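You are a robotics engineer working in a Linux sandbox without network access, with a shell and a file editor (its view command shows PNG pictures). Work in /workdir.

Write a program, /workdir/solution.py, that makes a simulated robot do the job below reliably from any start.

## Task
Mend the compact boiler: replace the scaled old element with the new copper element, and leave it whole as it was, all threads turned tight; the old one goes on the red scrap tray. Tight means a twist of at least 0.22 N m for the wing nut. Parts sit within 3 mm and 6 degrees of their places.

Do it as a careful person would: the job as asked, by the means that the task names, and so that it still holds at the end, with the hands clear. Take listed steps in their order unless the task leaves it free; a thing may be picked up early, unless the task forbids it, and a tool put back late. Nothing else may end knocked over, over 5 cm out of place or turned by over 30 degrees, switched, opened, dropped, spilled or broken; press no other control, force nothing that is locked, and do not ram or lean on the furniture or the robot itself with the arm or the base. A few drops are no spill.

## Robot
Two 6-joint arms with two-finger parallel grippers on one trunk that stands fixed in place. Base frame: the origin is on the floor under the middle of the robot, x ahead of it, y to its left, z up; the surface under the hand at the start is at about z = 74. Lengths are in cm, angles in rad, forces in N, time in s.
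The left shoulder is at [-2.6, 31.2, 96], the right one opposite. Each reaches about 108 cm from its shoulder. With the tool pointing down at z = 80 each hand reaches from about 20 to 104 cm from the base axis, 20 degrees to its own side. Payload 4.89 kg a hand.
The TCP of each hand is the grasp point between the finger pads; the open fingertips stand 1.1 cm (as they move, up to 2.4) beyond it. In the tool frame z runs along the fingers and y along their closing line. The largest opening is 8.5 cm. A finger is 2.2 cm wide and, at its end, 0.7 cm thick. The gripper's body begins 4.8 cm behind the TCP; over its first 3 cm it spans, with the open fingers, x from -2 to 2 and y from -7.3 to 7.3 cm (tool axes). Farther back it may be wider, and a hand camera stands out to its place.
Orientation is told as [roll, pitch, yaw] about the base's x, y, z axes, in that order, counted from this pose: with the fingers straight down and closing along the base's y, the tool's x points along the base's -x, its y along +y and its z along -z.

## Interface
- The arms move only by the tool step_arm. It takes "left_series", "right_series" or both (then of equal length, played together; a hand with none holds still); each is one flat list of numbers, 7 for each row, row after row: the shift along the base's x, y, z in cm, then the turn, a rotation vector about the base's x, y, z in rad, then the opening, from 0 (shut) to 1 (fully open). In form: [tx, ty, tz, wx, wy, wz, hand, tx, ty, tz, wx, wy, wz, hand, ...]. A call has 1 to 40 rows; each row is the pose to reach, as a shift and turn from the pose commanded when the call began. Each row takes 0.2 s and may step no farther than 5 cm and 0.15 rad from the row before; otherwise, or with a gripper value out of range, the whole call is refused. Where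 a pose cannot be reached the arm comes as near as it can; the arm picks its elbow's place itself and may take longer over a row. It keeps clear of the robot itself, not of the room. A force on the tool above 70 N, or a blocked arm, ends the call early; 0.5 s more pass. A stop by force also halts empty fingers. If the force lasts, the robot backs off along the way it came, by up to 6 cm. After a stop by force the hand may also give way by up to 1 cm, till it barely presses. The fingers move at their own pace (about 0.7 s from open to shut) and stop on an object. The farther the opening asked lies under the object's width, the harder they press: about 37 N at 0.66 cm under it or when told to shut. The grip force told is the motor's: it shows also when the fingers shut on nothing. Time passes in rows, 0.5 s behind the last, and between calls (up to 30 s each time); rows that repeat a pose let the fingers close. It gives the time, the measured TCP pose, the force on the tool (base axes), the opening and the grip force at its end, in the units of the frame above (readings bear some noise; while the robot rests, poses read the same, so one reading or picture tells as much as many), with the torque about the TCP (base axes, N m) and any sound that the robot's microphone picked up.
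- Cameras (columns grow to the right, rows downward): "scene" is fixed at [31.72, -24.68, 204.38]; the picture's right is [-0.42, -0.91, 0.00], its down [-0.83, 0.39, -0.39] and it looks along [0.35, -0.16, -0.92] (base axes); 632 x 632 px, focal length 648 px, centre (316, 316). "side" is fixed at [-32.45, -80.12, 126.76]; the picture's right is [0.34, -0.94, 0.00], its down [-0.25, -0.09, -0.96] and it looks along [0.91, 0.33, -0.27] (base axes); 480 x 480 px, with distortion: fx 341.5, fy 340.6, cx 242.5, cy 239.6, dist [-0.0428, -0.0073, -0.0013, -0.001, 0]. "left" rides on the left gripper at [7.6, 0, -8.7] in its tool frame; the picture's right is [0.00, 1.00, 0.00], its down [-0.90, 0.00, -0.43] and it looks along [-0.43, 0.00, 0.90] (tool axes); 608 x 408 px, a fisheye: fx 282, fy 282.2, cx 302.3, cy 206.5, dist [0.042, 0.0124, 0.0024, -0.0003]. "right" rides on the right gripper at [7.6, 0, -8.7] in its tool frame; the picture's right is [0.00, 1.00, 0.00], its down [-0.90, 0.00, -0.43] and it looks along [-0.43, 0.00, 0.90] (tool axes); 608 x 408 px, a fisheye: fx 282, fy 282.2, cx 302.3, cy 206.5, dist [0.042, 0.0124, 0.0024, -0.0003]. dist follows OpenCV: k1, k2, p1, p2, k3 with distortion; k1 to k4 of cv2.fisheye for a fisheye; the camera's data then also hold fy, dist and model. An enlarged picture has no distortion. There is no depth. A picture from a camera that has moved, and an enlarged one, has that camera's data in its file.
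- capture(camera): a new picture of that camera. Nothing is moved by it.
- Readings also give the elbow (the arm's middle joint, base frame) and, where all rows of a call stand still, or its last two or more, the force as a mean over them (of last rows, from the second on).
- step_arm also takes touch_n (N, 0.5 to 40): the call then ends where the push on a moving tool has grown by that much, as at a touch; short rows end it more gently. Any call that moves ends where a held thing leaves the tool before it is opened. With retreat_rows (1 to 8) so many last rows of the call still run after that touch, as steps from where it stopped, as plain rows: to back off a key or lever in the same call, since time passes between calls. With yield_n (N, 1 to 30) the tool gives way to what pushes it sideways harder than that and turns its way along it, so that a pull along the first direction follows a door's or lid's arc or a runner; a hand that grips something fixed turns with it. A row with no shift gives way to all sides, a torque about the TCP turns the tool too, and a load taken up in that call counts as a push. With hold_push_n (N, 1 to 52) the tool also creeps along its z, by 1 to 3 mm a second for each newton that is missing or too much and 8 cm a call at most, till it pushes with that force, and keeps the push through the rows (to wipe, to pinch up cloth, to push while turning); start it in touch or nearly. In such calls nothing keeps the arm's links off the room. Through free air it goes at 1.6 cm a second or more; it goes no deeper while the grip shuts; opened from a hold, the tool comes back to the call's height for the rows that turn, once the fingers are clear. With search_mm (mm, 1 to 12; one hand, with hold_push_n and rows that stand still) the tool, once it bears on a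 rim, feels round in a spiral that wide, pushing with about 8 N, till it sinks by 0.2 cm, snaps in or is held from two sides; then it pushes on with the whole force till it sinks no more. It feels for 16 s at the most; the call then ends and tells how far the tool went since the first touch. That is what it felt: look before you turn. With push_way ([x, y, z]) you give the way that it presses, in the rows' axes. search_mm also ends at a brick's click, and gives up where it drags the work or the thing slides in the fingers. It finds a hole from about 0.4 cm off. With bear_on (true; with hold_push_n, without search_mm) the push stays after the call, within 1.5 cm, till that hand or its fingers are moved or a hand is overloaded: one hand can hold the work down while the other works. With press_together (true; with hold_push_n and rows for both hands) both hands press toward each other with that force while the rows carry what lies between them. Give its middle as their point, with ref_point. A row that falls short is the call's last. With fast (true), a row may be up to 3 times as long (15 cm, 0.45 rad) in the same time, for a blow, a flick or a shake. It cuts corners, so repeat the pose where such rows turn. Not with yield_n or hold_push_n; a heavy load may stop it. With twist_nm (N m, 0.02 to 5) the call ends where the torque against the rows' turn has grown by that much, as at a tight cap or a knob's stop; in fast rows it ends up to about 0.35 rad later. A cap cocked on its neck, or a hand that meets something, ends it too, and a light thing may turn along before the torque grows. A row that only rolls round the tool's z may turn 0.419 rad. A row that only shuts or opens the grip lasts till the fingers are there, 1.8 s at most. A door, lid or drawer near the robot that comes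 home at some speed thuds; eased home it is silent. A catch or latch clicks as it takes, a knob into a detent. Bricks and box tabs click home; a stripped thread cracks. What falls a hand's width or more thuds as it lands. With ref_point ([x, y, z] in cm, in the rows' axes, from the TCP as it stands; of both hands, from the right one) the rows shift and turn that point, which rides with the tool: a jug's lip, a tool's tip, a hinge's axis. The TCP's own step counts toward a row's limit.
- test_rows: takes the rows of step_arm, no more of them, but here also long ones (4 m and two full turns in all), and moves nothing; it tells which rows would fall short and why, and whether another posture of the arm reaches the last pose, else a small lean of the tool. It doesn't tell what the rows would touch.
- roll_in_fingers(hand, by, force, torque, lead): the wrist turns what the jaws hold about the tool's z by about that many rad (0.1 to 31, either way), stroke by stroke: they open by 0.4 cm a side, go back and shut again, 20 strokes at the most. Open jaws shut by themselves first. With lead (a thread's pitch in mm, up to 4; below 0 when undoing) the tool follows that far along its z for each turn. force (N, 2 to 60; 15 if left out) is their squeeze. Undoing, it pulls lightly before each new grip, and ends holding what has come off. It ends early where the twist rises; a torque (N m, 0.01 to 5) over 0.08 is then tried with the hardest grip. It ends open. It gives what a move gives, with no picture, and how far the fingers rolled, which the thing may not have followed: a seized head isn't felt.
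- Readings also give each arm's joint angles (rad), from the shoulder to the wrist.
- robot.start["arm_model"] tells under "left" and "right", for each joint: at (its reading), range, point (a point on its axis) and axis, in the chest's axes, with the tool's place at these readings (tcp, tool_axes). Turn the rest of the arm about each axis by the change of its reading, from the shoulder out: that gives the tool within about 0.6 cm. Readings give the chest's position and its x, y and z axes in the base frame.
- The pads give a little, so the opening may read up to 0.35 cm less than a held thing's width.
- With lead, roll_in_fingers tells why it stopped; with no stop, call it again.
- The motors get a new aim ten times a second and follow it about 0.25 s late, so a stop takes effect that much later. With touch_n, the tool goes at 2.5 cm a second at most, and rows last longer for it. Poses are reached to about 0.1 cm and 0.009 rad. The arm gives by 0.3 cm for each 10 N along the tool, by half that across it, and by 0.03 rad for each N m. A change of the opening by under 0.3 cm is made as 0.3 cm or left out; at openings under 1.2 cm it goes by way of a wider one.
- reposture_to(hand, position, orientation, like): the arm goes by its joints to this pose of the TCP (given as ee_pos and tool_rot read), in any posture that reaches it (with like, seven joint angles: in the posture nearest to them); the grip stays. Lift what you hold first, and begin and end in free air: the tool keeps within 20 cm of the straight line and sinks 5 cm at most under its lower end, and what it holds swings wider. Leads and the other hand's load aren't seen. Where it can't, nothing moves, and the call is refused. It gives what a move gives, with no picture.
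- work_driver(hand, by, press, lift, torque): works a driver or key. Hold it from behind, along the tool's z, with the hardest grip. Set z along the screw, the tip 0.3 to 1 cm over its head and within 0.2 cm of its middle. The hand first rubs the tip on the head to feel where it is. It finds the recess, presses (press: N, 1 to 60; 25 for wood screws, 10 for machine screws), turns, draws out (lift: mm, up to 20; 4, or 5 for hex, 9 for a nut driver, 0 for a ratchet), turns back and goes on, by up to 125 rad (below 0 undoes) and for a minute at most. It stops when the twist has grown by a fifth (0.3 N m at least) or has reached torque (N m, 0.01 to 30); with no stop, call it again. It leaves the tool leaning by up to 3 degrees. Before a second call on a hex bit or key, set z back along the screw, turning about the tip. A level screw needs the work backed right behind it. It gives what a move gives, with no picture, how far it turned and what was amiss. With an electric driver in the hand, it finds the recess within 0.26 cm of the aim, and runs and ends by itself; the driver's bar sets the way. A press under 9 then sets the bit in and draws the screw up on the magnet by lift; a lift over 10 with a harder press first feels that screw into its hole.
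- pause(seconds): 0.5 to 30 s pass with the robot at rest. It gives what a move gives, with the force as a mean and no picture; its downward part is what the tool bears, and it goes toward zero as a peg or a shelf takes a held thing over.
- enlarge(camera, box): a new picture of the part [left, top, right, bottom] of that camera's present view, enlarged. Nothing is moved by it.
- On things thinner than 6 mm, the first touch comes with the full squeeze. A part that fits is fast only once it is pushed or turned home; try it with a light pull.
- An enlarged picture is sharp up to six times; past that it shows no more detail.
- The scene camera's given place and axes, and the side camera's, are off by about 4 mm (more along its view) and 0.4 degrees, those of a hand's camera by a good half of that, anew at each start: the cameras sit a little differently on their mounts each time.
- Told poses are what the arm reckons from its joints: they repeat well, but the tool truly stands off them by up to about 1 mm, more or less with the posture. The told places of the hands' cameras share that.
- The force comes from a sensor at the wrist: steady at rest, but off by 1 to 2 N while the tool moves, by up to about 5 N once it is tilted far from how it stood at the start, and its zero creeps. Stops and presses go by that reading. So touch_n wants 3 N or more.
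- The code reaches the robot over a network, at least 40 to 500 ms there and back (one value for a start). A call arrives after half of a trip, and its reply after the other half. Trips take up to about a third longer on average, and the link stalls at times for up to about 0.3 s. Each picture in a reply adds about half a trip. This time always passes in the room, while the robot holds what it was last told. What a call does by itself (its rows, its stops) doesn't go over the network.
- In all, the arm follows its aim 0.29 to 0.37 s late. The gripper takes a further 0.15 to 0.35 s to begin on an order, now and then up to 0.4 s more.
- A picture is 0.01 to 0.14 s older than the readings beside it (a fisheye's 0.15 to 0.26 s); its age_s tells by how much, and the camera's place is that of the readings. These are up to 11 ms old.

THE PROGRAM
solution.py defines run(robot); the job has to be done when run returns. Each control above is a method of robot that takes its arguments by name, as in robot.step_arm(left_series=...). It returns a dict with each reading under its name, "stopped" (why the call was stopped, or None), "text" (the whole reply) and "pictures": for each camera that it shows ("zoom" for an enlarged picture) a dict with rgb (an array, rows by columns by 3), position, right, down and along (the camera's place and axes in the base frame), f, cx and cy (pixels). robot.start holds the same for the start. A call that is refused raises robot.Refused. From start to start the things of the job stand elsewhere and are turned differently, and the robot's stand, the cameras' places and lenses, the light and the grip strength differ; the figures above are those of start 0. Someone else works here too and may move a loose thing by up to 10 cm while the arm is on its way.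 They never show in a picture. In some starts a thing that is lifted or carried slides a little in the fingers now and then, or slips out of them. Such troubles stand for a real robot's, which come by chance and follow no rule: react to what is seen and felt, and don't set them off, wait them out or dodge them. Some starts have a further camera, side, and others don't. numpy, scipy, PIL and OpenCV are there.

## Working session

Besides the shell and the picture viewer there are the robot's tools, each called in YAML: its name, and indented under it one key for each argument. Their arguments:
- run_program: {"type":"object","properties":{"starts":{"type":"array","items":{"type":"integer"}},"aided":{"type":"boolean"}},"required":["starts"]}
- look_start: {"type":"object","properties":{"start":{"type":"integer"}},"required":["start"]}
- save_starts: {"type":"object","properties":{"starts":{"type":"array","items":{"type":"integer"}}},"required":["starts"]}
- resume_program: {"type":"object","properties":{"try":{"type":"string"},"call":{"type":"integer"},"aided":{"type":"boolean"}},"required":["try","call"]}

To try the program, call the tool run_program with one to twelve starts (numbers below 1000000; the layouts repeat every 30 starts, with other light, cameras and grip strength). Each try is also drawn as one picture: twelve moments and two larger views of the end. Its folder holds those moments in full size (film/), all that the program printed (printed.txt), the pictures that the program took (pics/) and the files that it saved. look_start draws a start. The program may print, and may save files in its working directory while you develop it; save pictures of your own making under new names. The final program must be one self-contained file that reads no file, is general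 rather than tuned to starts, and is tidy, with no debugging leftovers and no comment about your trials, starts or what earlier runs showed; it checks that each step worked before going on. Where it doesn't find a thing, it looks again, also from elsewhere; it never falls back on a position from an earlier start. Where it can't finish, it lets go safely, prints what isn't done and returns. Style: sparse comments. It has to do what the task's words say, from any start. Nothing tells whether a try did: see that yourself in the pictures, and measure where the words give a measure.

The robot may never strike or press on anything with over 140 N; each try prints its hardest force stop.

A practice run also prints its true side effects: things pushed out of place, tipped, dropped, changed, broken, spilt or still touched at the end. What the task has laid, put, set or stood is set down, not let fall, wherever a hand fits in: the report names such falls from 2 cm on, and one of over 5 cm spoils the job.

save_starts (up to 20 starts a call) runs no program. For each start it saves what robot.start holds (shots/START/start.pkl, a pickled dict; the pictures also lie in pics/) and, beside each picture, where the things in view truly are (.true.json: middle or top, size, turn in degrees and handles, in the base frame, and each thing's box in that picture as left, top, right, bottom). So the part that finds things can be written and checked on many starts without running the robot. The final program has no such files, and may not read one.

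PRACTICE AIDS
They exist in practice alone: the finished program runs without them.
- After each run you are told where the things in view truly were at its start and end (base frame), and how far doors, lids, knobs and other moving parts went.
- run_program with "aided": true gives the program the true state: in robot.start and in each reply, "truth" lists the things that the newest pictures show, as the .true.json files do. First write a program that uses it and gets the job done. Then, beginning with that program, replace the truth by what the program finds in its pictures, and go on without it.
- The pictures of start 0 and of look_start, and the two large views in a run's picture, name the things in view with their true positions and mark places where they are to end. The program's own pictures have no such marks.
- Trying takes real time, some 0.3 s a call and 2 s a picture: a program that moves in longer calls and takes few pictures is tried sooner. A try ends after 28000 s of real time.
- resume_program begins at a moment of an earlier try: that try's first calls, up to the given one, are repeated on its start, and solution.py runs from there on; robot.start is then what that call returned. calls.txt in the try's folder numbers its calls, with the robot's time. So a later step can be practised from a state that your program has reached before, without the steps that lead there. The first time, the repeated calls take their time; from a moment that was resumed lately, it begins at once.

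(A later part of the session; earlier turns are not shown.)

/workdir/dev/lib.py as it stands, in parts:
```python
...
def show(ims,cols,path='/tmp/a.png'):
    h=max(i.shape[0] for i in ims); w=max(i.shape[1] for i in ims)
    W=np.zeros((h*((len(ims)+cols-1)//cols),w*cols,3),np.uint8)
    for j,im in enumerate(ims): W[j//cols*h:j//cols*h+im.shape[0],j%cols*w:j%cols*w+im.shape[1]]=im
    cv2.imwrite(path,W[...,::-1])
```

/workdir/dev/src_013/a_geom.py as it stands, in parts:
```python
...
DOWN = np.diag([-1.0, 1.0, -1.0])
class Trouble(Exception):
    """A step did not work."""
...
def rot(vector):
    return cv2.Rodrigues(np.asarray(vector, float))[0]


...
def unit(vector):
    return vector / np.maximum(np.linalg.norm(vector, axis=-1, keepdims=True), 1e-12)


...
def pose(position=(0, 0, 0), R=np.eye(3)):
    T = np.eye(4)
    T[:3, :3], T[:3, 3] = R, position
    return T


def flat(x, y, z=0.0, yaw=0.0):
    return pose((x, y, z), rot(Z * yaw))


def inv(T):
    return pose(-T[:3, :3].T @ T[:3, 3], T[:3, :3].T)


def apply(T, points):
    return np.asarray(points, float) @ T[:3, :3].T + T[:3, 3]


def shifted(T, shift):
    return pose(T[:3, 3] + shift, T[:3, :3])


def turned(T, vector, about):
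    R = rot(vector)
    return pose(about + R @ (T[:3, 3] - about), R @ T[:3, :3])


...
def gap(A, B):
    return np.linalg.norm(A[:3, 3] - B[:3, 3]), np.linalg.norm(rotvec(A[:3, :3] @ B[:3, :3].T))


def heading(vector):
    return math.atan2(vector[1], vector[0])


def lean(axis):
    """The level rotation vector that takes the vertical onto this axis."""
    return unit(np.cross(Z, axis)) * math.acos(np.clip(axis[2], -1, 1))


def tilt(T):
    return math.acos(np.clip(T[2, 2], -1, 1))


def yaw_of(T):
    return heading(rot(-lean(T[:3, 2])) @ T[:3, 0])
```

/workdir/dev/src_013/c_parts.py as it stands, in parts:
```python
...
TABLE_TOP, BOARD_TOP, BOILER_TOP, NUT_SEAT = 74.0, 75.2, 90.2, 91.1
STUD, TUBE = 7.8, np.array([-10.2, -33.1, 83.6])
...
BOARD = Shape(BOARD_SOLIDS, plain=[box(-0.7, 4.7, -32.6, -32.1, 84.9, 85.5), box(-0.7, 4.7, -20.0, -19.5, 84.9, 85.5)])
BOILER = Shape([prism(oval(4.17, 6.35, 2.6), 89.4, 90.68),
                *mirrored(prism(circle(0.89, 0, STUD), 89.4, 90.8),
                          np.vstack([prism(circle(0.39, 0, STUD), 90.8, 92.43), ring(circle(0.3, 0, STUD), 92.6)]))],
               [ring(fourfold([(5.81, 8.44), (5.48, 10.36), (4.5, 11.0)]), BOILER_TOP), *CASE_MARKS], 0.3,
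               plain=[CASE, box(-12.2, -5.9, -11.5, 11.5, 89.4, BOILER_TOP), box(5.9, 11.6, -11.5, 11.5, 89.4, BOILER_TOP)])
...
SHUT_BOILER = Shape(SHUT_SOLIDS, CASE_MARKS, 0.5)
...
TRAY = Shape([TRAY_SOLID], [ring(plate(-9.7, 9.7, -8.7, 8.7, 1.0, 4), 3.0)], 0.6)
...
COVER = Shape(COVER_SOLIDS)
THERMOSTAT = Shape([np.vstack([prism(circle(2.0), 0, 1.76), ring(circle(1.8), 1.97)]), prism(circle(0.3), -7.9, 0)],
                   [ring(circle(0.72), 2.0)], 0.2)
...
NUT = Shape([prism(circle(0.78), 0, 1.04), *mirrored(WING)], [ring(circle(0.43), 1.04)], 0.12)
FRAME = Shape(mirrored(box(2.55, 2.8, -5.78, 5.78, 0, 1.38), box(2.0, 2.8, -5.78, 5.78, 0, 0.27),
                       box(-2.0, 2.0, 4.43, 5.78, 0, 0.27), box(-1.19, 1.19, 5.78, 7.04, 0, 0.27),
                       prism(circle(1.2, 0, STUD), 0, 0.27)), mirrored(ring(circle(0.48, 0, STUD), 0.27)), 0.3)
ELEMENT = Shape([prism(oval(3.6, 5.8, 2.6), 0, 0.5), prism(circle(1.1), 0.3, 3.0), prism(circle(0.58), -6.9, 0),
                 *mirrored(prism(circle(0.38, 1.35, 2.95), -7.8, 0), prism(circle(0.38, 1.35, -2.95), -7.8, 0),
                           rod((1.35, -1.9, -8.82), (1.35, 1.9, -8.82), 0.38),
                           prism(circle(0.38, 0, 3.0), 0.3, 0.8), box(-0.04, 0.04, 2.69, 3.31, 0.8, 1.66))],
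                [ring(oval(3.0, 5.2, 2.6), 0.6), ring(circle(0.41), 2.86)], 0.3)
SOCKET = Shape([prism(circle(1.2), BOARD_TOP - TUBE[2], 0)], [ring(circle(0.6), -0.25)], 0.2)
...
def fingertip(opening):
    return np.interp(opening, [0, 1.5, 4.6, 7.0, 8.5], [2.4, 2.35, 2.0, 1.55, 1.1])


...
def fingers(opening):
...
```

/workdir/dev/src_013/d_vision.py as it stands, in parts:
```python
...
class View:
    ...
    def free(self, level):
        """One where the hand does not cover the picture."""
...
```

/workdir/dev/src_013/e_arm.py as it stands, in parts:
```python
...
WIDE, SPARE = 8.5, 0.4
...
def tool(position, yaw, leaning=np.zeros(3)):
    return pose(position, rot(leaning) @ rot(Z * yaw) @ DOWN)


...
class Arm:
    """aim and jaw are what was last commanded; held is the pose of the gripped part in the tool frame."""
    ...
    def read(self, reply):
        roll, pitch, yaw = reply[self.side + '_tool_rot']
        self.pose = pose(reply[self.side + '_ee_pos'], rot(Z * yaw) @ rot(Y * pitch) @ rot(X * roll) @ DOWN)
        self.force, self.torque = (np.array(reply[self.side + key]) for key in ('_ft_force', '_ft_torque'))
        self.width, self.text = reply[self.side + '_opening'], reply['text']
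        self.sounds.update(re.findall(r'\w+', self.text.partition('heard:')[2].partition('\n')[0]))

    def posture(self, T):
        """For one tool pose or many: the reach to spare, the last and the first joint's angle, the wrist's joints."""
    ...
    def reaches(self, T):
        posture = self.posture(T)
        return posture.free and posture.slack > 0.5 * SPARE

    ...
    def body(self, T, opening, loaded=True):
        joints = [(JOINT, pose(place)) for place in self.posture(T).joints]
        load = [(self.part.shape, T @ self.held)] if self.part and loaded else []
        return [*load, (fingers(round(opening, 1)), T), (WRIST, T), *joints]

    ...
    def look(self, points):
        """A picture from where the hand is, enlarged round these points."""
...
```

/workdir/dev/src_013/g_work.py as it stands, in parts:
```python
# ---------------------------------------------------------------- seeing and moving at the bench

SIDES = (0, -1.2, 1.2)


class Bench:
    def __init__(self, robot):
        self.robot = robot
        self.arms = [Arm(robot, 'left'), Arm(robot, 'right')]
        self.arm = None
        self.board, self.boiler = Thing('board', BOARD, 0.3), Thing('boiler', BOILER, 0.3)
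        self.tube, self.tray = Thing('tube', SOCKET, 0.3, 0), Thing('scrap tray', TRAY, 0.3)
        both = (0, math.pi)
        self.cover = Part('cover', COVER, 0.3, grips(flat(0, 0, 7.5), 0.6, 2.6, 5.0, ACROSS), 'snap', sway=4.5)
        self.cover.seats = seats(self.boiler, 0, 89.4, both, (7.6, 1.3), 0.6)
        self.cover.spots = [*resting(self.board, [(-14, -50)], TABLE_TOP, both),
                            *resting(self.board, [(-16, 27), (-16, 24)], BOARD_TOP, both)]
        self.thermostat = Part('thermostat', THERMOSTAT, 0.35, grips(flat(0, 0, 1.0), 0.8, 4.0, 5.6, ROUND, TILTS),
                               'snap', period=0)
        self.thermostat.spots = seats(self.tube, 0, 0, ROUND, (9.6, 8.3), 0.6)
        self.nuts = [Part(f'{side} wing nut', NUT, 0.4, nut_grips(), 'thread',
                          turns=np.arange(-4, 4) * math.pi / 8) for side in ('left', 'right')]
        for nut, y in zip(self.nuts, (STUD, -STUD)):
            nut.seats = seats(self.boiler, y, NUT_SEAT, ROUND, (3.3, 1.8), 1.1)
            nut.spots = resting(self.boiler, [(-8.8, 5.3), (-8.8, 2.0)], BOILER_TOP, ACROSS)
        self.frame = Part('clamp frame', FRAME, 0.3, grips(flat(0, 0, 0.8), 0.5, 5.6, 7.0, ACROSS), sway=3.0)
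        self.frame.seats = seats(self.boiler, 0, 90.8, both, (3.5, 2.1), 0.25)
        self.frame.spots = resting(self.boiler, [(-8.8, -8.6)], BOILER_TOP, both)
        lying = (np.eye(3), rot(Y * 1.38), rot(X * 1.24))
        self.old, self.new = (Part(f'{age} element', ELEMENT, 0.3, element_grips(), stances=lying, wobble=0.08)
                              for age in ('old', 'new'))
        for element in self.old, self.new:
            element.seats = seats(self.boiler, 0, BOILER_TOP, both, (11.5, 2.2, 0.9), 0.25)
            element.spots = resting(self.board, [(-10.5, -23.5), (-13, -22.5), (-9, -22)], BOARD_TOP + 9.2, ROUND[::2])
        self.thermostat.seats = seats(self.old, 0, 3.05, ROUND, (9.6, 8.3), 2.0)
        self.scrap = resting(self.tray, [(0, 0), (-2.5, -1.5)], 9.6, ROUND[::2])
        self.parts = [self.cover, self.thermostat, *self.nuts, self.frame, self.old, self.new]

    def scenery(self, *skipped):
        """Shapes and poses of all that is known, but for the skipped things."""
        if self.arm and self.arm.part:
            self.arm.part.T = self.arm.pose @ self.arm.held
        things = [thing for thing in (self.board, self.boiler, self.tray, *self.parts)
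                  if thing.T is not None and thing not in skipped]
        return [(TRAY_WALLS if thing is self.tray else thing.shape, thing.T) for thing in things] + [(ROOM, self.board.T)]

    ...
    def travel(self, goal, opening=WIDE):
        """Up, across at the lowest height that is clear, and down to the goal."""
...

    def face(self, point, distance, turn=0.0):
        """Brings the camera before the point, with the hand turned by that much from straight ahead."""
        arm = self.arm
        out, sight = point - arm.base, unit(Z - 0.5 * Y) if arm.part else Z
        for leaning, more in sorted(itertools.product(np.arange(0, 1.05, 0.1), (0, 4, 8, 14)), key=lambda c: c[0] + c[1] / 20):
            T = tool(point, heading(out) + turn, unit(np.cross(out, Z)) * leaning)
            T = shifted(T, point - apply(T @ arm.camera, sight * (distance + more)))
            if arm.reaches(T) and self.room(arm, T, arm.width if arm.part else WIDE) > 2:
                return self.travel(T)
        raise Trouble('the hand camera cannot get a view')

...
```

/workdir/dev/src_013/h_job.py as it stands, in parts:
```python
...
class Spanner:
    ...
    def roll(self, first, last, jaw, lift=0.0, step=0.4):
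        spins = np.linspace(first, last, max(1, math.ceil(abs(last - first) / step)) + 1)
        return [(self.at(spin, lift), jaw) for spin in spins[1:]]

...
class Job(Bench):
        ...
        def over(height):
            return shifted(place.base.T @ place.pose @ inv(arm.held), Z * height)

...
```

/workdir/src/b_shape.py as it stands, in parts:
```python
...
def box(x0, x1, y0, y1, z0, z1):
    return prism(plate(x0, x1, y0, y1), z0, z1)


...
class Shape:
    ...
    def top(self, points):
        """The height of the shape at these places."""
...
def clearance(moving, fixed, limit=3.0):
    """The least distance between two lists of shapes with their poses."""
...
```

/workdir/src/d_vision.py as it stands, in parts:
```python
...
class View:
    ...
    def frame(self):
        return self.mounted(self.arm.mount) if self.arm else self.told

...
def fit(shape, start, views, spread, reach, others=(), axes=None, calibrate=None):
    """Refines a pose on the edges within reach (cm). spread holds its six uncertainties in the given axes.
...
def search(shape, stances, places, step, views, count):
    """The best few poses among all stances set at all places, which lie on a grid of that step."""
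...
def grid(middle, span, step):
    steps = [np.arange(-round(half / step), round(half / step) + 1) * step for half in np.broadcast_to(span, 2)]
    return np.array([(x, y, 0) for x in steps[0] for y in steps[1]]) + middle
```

```bash
cd /workdir; cat > src/f_things.py <<'E'
# ---------------------------------------------------------------- things

# A makeshift grip only serves to right a part that has fallen over.
Grip = collections.namedtuple('Grip', 'pose width opening makeshift')
# stops are the heights over the place at which the hand halts; play is how far over it a first touch may come.
Place = collections.namedtuple('Place', 'base pose stops play')
Way = collections.namedtuple('Way', 'arm grip place')
NUT_GAP, HUB = 2.8, 1.47
QUARTER = math.pi / 2
ROUND = np.arange(24) * math.pi / 12
BOTH, ACROSS = (0, math.pi), (-QUARTER, QUARTER)
SIDEWAYS = np.roll(np.eye(3), 1, axis=0)


def swings(least, most, step):
    return sorted({sign * angle for angle in np.arange(least, most + 0.01, step) for sign in (1, -1)}, key=abs)


def grips(contact, depth, width, opening, yaws, tilts=(0,), makeshift=0.0):
    """The pads close on the contact pose along its y, and the fingertips reach past it by the depth."""
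    return [Grip(contact @ flat(0, 0, 0, yaw) @ pose(R=rot(Y * angle) @ DOWN) @ flat(0, 0, depth - fingertip(width)),
                 width, opening, makeshift) for yaw in yaws for angle in tilts]


def thermostat_grips():
    found = grips(flat(0, 0, 1.0), 0.9, 4.0, 5.4, ROUND, swings(0, 0.6, 0.15) + swings(0.8, 2.4, 0.2))
    for yaw in ROUND:
        found += grips(flat(0, 0, 0, yaw) @ pose((1.2, 0, 1.0), SIDEWAYS), 0.6, 1.97, 3.4, BOTH, makeshift=0.8)
    for height in -2.2, -6.0:
        found += grips(flat(0, 0, height), 0.55, 0.6, 2.2, ROUND, swings(0.9, 3.0, 0.35), 0.6 - height / 10)
    return found


def nut_grips():
    found = [grip for angle in swings(0, 0.2, 0.1)
             for grip in grips(flat(0, 0, 0.6 + abs(angle)), 0.35, HUB, NUT_GAP, ACROSS, (angle,))]
    found += grips(flat(0, 0, 0.55), 0.35, HUB, 2.4, ACROSS, swings(0.4, 3.0, 0.26), 0.3)
    found += grips(flat(0, 0, 1.6), 0.6, 3.55, 4.5, BOTH, swings(0, 3.0, 0.2), 0.5)
    for depth in 0.7, 0.6:
        found += grips(flat(0, 0, 1.6), depth, 3.45, 4.4, [yaw + roll for yaw in BOTH for roll in (-0.33, 0.33)],
                       swings(0.97, 2.2, 0.2), 1.5 - depth)
    for y in -1.3, 1.3:
        found += grips(flat(0, y, 1.5), 0.35, 0.36, 1.6, ACROSS, swings(0, 3.0, 0.26), 1.0)
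    return found


def frame_grips():
    return [*grips(flat(0, 0, 0.8), 0.5, 5.6, 7.0, ACROSS),
            *(grip for y in (-4.5, 0, 4.5) for grip in grips(flat(0, y, 0.7), 0.4, 5.6, 7.0, ACROSS, swings(0, 3.1, 0.31), 0.5))]


def element_grips():
    found = grips(flat(0, 0, 2.15), 0.8, 2.16, 3.6, ROUND, swings(0, 0.6, 0.15))
    for quarter in range(4):
        side = flat(0, 0, 0, quarter * QUARTER)
        found += grips(side @ pose((4.9 if quarter % 2 else 2.7, 0, 0.25), SIDEWAYS), 1.0, 0.5, 2.6, BOTH,
                       swings(0, 0.9, 0.15), 0.2)
    found += grips(flat(0, 0, -4.5), 1.8, 6.7, WIDE, BOTH, swings(1.0, 3.1, 0.15), 0.5)
    for y in -2.9, 2.9:
        found += grips(flat(0, y, -5.0), 1.0, 3.46, 5.2, ACROSS, swings(1.0, 3.1, 0.15), 0.5)
    return found


def tumbled(period, step=0.31):
    """Rotations that cover all ways in which a thing can lie."""
    return [rot(Z * way) @ rot(Y * angle) @ rot(Z * spin) for angle in np.linspace(0, math.pi, 11)
            for way in np.linspace(0, 2 * math.pi, max(1, round(2 * math.pi * math.sin(angle) / step)), False)
            for spin in np.linspace(0, period, max(1, round(period / step)), False)]


class Thing:
    """T is its pose in the base frame; seen tells whether it is believed to be there, fixed that it is not loose.

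    least is the share of its edges that a picture has to show. It repeats after a turn by period, 0 if it is round."""

    def __init__(self, name, shape, least, period=math.pi, fixed=False):
        self.name, self.shape, self.least, self.period = name, shape, least, period
        self.T, self.seen, self.fixed = None, True, fixed
        self.turns = (0,)
        self.attitudes = [rot(Z * yaw) for yaw in np.arange(0, period + 0.01, 0.15)]

    def points(self):
        return apply(self.T, self.shape.hull)

    def middle(self):
        return apply(self.T, self.shape.middle)

    def centred(self, R):
        return pose(-R @ self.shape.middle, R)

    def standing(self, R):
        """The pose in which it rests on the origin."""
        return shifted(self.centred(R), -Z * apply(self.centred(R), self.shape.hull)[:, 2].min())

    def adopt(self, T):
        self.T = T if self.period else T @ flat(0, 0, 0, -yaw_of(inv(self.T) @ T))


class Part(Thing):
    """It belongs in its seats and waits at its spots; sides are the other ways in which it rests."""

    def __init__(self, name, shape, least, ways, fastening=None, period=math.pi, sway=0.0, sides=()):
        super().__init__(name, shape, least, period)
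        self.grips, self.fastening, self.sway = ways, fastening, sway
        self.sides = [R @ rot(Z * spin) for R in sides for spin in (BOTH if period else ROUND[::2])]
        self.attitudes += [rot(Z * yaw) @ R for R in sides for yaw in ROUND] + tumbled(period)
        self.seats, self.spots, self.misses = [], [], []

    def place_at(self, places):
        """The nearest of the places, if the part is over one."""
        near = [place for place in places if np.linalg.norm((place.base.T @ place.pose - self.T)[:2, 3]) < 1.5]
        return min(near, key=lambda place: gap(place.base.T @ place.pose, self.T)[1], default=None)

    def lift(self):
        """How far it has to rise straight up to be free."""
        place = self.place_at(self.seats + self.spots)
        return max(3.0, place.stops[0] - (self.T - place.base.T @ place.pose)[2, 3] if place else 0)


def resting(base, spots, height, yaws, stance=np.eye(4)):
    return [Place(base, flat(x, y, height, yaw) @ stance, (2.5,), 0.7) for x, y in spots for yaw in yaws]


def seats(base, y, height, yaws, stops, play):
    return [Place(base, flat(0, y, height, yaw), stops, play) for yaw in yaws]


def among(place, places):
    return any(place is other for other in places)
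E
python - <<'P'
s=open('/workdir/src/g_work.py').read()
head='''# ---------------------------------------------------------------- seeing and moving at the bench

SIDES = (0, -1.2, 1.2)
STEREO = ((-1, 1), (0, 2), (0, -2), (1.2, 2.6), (-1.2, -2.6), (0, 0.9), (0, -0.9))


class Bench:
    def __init__(self, robot):
        self.robot = robot
        self.arms = [Arm(robot, 'left'), Arm(robot, 'right')]
        self.arm = None
        self.board, self.boiler = Thing('board', BOARD, 0.3, fixed=True), Thing('boiler', BOILER, 0.42, fixed=True)
        self.tube, self.tray = Thing('tube', SOCKET, 0.5, 0, fixed=True), Thing('scrap tray', TRAY, 0.4)
        self.cover = Part('cover', COVER, 0.35, grips(flat(0, 0, 7.5), 0.6, 2.6, 5.0, ACROSS), 'snap', sway=4.5)
        self.cover.seats = seats(self.boiler, 0, 89.4, BOTH, (7.6, 1.3), 0.6)
        self.cover.spots = [*resting(self.board, [(-14, -50)], TABLE_TOP, BOTH),
                            *resting(self.board, [(-16, 27), (-16, 24)], BOARD_TOP, BOTH)]
        self.thermostat = Part('thermostat', THERMOSTAT, 0.48, thermostat_grips(), 'snap', 0, sides=[rot(Y * 1.36)])
        self.thermostat.spots = seats(self.tube, 0, 0, ROUND, (9.6, 8.3), 0.6)
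        self.nuts = [Part(f'{side} wing nut', NUT, 0.52, nut_grips(), 'thread', sides=[rot(Y * QUARTER) @ rot(Z * 0.33)])
                     for side in ('left', 'right')]
        for nut, y in zip(self.nuts, (STUD, -STUD)):
            nut.turns = np.arange(-4, 4) * math.pi / 8
            nut.seats = seats(self.boiler, y, NUT_SEAT, ROUND, (3.3, 1.8), 1.1)
            nut.spots = resting(self.boiler, [(-8.8, 5.3), (-8.8, 2.0)], BOILER_TOP, ACROSS)
        self.frame = Part('clamp frame', FRAME, 0.4, frame_grips(), sway=3.0)
        self.frame.seats = seats(self.boiler, 0, 90.8, BOTH, (3.5, 2.1), 0.45)
        self.frame.spots = resting(self.boiler, [(-8.8, -8.6)], BOILER_TOP, BOTH)
        self.old, self.new = (Part(f'{age} element', ELEMENT, 0.35, element_grips(), sides=[rot(Y * 1.38)])
                              for age in ('old', 'new'))
        for element in self.old, self.new:
            element.seats = seats(self.boiler, 0, BOILER_TOP, BOTH, (11.5, 2.2, 0.9), 0.4)
            element.spots = resting(self.board, [(-10.5, -23.5), (-13, -22.5), (-9, -22)], BOARD_TOP + 9.2, ROUND[::2])
        self.thermostat.seats = seats(self.old, 0, 3.05, ROUND, (9.6, 8.3), 1.0)
        self.scrap = resting(self.tray, [(0, 0), (-2.5, -1.5)], 9.6, ROUND[::2])
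        self.parts = [self.cover, self.thermostat, *self.nuts, self.frame, self.old, self.new]

    def beds(self, part, attitudes):
        """Level places at which the part can be set down in these attitudes."""
        grounds = [(self.board, [(-9.5, -22.5), (-12, -24), (10, -26)], BOARD_TOP),
                   (self.board, [(-12, -46), (-12, -55)], TABLE_TOP), (self.tray, [(0, 0)], 0.4)]
        if part in self.nuts:
            grounds = [(self.boiler, [(-10, 5), (-10, 2), (8.8, 5), (8.8, -5)], BOILER_TOP)]
        return [place for base, spots, height in grounds for R in attitudes
                for place in resting(base, spots, height, ROUND[::2], part.standing(R))]

'''
i=s.index('    def scenery('); j=s.index('    def face(')
mid=s[i:j]
rest='''    def viewpoint(self, point, distance, turn):
        """A pose with the camera before the point and the hand turned by that much from straight ahead, if any."""
        arm = self.arm
        out, sight = point - arm.base, unit(Z - 0.5 * Y) if arm.part else Z
        for leaning, more in sorted(itertools.product(np.arange(0, 1.05, 0.1), (0, 4, 8, 14)), key=lambda c: c[0] + c[1] / 20):
            T = tool(point, heading(out) + turn, unit(np.cross(out, Z)) * leaning)
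            T = shifted(T, point - apply(T @ arm.camera, sight * (distance + more)))
            if arm.reaches(T) and self.room(arm, T, arm.width if arm.part else WIDE) > 3:
                return T
        return None

    def face(self, point, distance, turn):
        T = self.viewpoint(point, distance, turn)
        if T is not None:
            self.travel(T)
        return T is not None

    def calibrate(self):
        """Finds the boiler and the hand camera's true place from three sides."""
        arm, shut = self.arm, self.cover.fixed
        shape, others = (SHUT_BOILER, []) if shut else (BOILER, self.scenery(self.boiler))
        views = [arm.look(apply(self.boiler.T, box(-12, 11, -11.5, 11.5, 89, 93))) for turn in (-1.3, 0, 1.3)
                 if self.face(apply(self.boiler.T, (-1, 0, 92)), 30 if shut else 23, turn)]
        T, _ = fit(shape, self.boiler.T, views, [1.5, 1.5, 0, 0, 0, 0.04], 2.0 if shut else 1.0, others)
        T, seen = fit(shape, T, views, [0.5, 0.5, 0, 0, 0, 0.02], 0.6, others, calibrate=arm)
        if seen < (0.2 if shut else 0.35):
            raise Trouble('the boiler is not seen')
        self.move_boiler(T)
        arm.calibrated = True

    def move_boiler(self, T):
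        for part in self.parts:
            if part.fixed:
                part.T = T @ inv(self.boiler.T) @ part.T
        self.boiler.T, self.boiler.seen = T, True

    def check(self, thing, reach=0.6):
        """Looks from where the hand is, and takes over the thing's pose if it shows there."""
        points = apply(thing.T, box(-12, 7, -11.5, 11.5, 90, 91)) if thing is self.boiler else thing.points()
        view, middle = self.arm.look(points), thing.middle()
        others = self.scenery(thing, self.board if thing is self.tube else None)
        if view.exposure(thing.shape, thing.T, others) < 0.12:
            return thing.seen
        for size in reach, 2 * reach:
            T, seen = best(fit(thing.shape, turned(thing.T, Z * turn, middle), [view], [size, size, 0, 0, 0, 0.15], size,
                               others, pose(middle)) for turn in thing.turns)
            if seen > thing.least + 0.1:
                break
        thing.seen = seen > thing.least
        if thing.seen and thing is self.boiler:
            self.move_boiler(T)
        elif thing.seen:
            thing.adopt(T)
        return thing.seen

    def check_grip(self):
        """Measures how the part sits in the fingers."""
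        arm, part = self.arm, self.arm.part
        others = self.scenery(part)
        view, pads = arm.look(part.points()), arm.pose @ flat(0, 0, 1.5)
        starts = [turned(shifted(part.T, -Z * slide), pads[:3, 1] * angle, pads[:3, 3])
                  for angle in swings(0, 0.9, 0.3) for slide in (0, 0.6)]
        for tried in starts[:2], starts:
            T, seen = best(fit(part.shape, start, [view], [0.4, 0.05, 0.4, 0.02, 0.12, 0.12], 0.6, others, pads)
                           for start in tried)
            if seen > part.least + 0.1:
                break
        if seen > part.least:
            part.adopt(T)
            arm.held = inv(arm.pose) @ part.T

    def ground(self, points, thing):
        """The points, each set on whatever lies uppermost at its place."""
        heights = [shape.top(apply(inv(T), points)) + T[2, 3] for shape, T in self.scenery(thing, *self.parts)[:-1]]
        return np.c_[points[:, :2], np.clip(np.max(heights, axis=0), TABLE_TOP, BOILER_TOP)]

    def matches(self, thing, starts, views, freedom):
        """The poses to which the pictures draw these starts, with their supports, the best first."""
        shape, others = thing.shape, self.scenery(thing)
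        twins = [apply(T, shape.middle) for other, T in others if other is shape]
        finds = []
        for T in starts:
            for reach in shape.radius / 4, shape.radius / 10:
                T, seen = fit(shape, T, views, [reach, reach, freedom * reach, *[0.2 * isinstance(thing, Part)] * 2, 0.2],
                              reach, others, pose(apply(T, shape.middle)))
            if all(np.linalg.norm(apply(T, shape.middle) - twin) > shape.radius / 2 for twin in twins):
                finds.append((T, seen * min(1, *(view.exposure(shape, T, others) / 0.35 for view in views))))
        return sorted(finds, key=lambda found: -found[1])

    def measure(self, thing, guess):
        """Looks closely from two sides, and takes over the thing's pose if it shows there."""
        shape, step = thing.shape, thing.shape.radius / 11
        middle = apply(guess, shape.middle)
        pairs = [[self.viewpoint(middle, 15 + 1.3 * shape.radius, turn) for turn in pair] for pair in STEREO]
        pairs = [pair for pair in pairs if all(T is not None for T in pair)]
        others = self.scenery(thing)

        def exposure(pair):
            return min(0.8, *(self.arm.preview(T).exposure(shape, guess, others) for T in pair))

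        views = []
        for T in max(pairs, key=lambda pair: round(4 * exposure(pair)), default=()):
            self.travel(T)
            views.append(self.arm.look(middle + (shape.radius + 1.5) * np.vstack([np.eye(3), -np.eye(3)])))
        if not views:
            return False
        places = np.vstack([grid(middle + Z * step * level, 5 * step, step) for level in range(-6, 7)])
        starts = search(shape, [thing.centred(R) for R in thing.attitudes], places, step, views, 9)
        for T, seen in self.matches(thing, [guess, *starts], views, 1.0)[:1]:
            if seen > thing.least:
                T = turned(T, -lean(T[:3, 2]) * (tilt(T) < 0.04), T[:3, 3])
                points = apply(T, shape.hull)
                height = (points - self.ground(points, thing))[:, 2].min()
                thing.adopt(shifted(T, -Z * height * (abs(height) < 0.25)))
                thing.seen, thing.least = True, min(thing.least, 0.8 * seen)
        return thing.seen

    def scan(self, thing, middle, turn, guesses):
        """Searches the ground round about the middle, and looks closer at the best find."""
        shape, step = thing.shape, thing.shape.radius / 11
        places = self.ground(grid(middle, 13, step), thing)
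        if not self.face(places.mean(axis=0) + 3 * Z, 31, turn):
            return False
        view = self.arm.look(np.vstack([places, places + Z * shape.radius]))
        starts = search(shape, [thing.standing(R) for R in thing.attitudes], places, step, [view], 24)
        finds = self.matches(thing, [*guesses, *starts], [view], 0.5)
        return any(seen > 0.85 * thing.least and self.measure(thing, T) for T, seen in finds[:1])

    def locate(self, thing):
        """Looks round where the thing was, from several sides, and then all over the bench."""
        thing.seen, middle = False, thing.middle()
        if thing.fixed:
            found = any(self.face(middle, 17 + thing.shape.radius, turn) and self.check(thing, 1.0) for turn in SIDES)
        else:
            place = isinstance(thing, Part) and thing.place_at(thing.seats + thing.spots)
            guesses = [place.base.T @ place.pose] if place else []
            tiles = apply(self.board.T, [(x, y, 0) for x in (-12, 10) for y in (-54, -32, -10, 12, 34)])
            tiles = sorted(tiles, key=lambda tile: np.linalg.norm((tile - middle)[:2]))
            areas = [*((middle, turn) for turn in (0, -1.8, 1.8)), *((tile, 0) for tile in tiles)]
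            found = any(self.scan(thing, *area, guesses) for area in areas)
        if not found:
            thing.least *= 0.85
            raise Trouble(f'the {thing.name} was not found')

    def way_out(self, arm, T, opening, obstacles):
        """The room round the open hand at a grip, and a shift after which it can rise freely."""
        def room(shift):
            return clearance(arm.body(shifted(T, shift), opening, False), obstacles, 0.8)

        here, back = room(0), -T[:3, 2]
        for out in (4 * back, 5 * unit(back + Z), 4 * Z, 7.5 * back) if here > -0.1 else ():
            path = [*(out * share for share in (0.25, 0.5, 0.75, 1)), *(out + Z * rise for rise in (2, 4, 7, 11))]
            if all(room(shift) > min(here, 0.5) - 0.1 for shift in path):
                return here, out
        return -1, 4 * back

    def plan(self, part, places, onward=()):
        """The arm, grip and place that suit best for bringing the part to one of the places, if any do.

        With onward places, it has to be possible to bring it on to one of those."""
        held = self.arm.part is part and not self.supposing
        ways = [self.arm.grip._replace(pose=inv(self.arm.held))] if held else part.grips
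        ways = [grip for grip in ways if not (grip.makeshift and places[0].stops[1:])]
        if not ways:
            return None
        poses = np.array([grip.pose for grip in ways])
        goals = np.array([place.base.T @ place.pose for place in places])
        start, others = part.T, self.scenery(part)
        loose = [(other.shape, other.T) for other in self.parts if other is not part and not other.fixed]

        def strain(arm, hands, lift):
            low, high = arm.posture(hands), arm.posture(flat(0, 0, lift) @ hands)
            leaning = np.arccos(np.clip(-hands[:, 2, 2], -1, 1))
            cost = leaning + 0.5 * leaning ** 2 + 0.1 * np.abs(low.spin) + 0.4 * np.maximum(1 - high.slack, 0)
            able = low.free & (high.slack > -part.sway) & (leaning < 1.62)
            return np.where(able & (np.min([joint[:, 2] for joint in low.joints], axis=0) > TABLE_TOP + 7), cost, np.inf)

        @functools.cache
        def fits(index):
            sunk = places[index].stops[1:]
            path = [(part.shape, shifted(goals[index], Z * height)) for height in ((0, 3, 6) if sunk else (0.8, 4))]
            return clearance(path, loose if sunk else others) > 0.4

        @functools.cache
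        def leads_on(index):
            return not onward or self.suppose(part, goals[index], onward)

        options = []
        for arm in [self.arm] if held else self.arms:
            costs = np.zeros(1) if held else strain(arm, start @ poses, part.lift()) + 0.3 * (arm is not self.arm)
            for way in np.flatnonzero(costs < np.inf):
                grip = ways[way]
                missed = sum(np.all(np.less(gap(grip.pose, miss), (1.0, 0.4))) for miss in part.misses)
                totals = strain(arm, goals @ grip.pose, places[0].stops[0]) + np.linspace(0, 0.15, len(places))
                options.append((totals + costs[way] + grip.makeshift + 0.5 * missed, arm, grip))
        found, least = None, np.inf
        for totals, arm, grip in sorted(options, key=lambda option: option[0].min()):
            if totals.min() >= least:
                break
            tight = 0.8 if held else self.way_out(arm, start @ grip.pose, grip.opening, [(part.shape, start), *others])[0]
            order = itertools.takewhile(lambda index: totals[index] + 0.4 * (0.8 - tight) < least, np.argsort(totals))
            for index in itertools.islice(filter(fits, order), (200 if held else 25) * (tight > 0.03)):
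                room = self.way_out(arm, goals[index] @ grip.pose, grip.opening, [(part.shape, goals[index]), *others])[0]
                cost = totals[index] + 0.4 * (0.8 - min(tight, room))
                if room > (-0.1 if held else 0.05) and cost < least and leads_on(index):
                    found, least = Way(arm, grip, places[index]), cost - 0.05
                    if self.supposing or onward:
                        return found
        return found
'''
open('/workdir/src/g_work.py','w').write(head+mid+rest)
P
```

```text
(no output)
```

```bash
cd /workdir && ls -la . src dev && wc -l src/* && cat dev/build.sh
```

```text
.:
total 100
drwxr-xr-x  8 agent agent  4096 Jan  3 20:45 .
drwxr-xr-x 22 root  root   4096 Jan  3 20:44 ..
drwxr-xr-x  3 agent agent  4096 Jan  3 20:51 dev
drwxr-xr-x  2 agent agent  4096 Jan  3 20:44 pics
drwxr-xr-x 31 agent agent  4096 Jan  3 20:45 runs
drwxr-xr-x 17 agent agent  4096 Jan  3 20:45 shots
-rw-r--r--  1 agent agent 65932 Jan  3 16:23 solution.py
drwxr-xr-x  2 agent agent  4096 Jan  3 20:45 src
drwxr-xr-x  3 agent agent  4096 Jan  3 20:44 start0

dev:
total 112
drwxr-xr-x 3 agent agent 4096 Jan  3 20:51 .
drwxr-xr-x 8 agent agent 4096 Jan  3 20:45 ..
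-rw-r--r-- 1 agent agent 4992 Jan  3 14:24 base0.py
-rwxr-xr-x 1 agent agent  395 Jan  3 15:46 build.sh
-rw-r--r-- 1 agent agent  798 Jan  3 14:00 e1.py
-rw-r--r-- 1 agent agent  578 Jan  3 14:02 e2.py
-rw-r--r-- 1 agent agent  894 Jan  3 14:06 e3.py
-rw-r--r-- 1 agent agent 1235 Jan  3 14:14 e4.py
-rw-r--r-- 1 agent agent 1786 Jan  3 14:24 e5.py
-rw-r--r-- 1 agent agent 1401 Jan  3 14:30 e6.py
-rw-r--r-- 1 agent agent 2690 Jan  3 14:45 e7.py
-rw-r--r-- 1 agent agent  978 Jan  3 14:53 e8.py
-rw-r--r-- 1 agent agent  348 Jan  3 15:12 e9.py
-rw-r--r-- 1 agent agent 5514 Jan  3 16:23 hooks.py
-rw-r--r-- 1 agent agent 1705 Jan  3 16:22 lib.py
-rwxr-xr-x 1 agent agent   66 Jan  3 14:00 mk.sh
-rw-r--r-- 1 agent agent 4405 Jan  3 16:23 mock.py
-rw-r--r-- 1 agent agent 1675 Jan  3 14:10 rect.py
-rw-r--r-- 1 agent agent  636 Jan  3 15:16 rectz.py
drwxr-xr-x 2 agent agent 4096 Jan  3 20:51 src_013
-rw-r--r-- 1 agent agent  327 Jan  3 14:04 tile.py
-rw-r--r-- 1 agent agent  849 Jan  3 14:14 tri.py
-rw-r--r-- 1 agent agent 1610 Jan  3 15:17 tune.py
-rw-r--r-- 1 agent agent  372 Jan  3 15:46 x1.py

src:
total 92
drwxr-xr-x 2 agent agent  4096 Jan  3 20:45 .
drwxr-xr-x 8 agent agent  4096 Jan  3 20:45 ..
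-rw-r--r-- 1 agent agent  2229 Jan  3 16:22 a_geom.py
-rw-r--r-- 1 agent agent  6563 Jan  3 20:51 b_shape.py
-rw-r--r-- 1 agent agent  4612 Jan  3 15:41 c_parts.py
-rw-r--r-- 1 agent agent 11220 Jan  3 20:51 d_vision.py
-rw-r--r-- 1 agent agent  7071 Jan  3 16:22 e_arm.py
-rw-r--r-- 1 agent agent  6014 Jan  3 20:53 f_things.py
-rw-r--r-- 1 agent agent 16849 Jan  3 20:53 g_work.py
-rw-r--r-- 1 agent agent 14657 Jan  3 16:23 h_job.py
   94 src/a_geom.py
  139 src/b_shape.py
   60 src/c_parts.py
  222 src/d_vision.py
  146 src/e_arm.py
  129 src/f_things.py
  294 src/g_work.py
  319 src/h_job.py
 1403 total
#!/bin/bash
# build.sh [final | extra.py]
cd /workdir
python - "$@" <<'P'
import sys,glob
s='\n\n\n'.join(open(f).read().strip('\n') for f in sorted(glob.glob('src/[a-z]_*.py')))+'\n'
if sys.argv[1:]!=['final']:
    s+=open('dev/hooks.py').read()
    for f in sys.argv[1:]: s+=open(f).read()
compile(s,'solution.py','exec'); open('solution.py','w').write(s); print(len(s.split('\n')),'lines')
P
```

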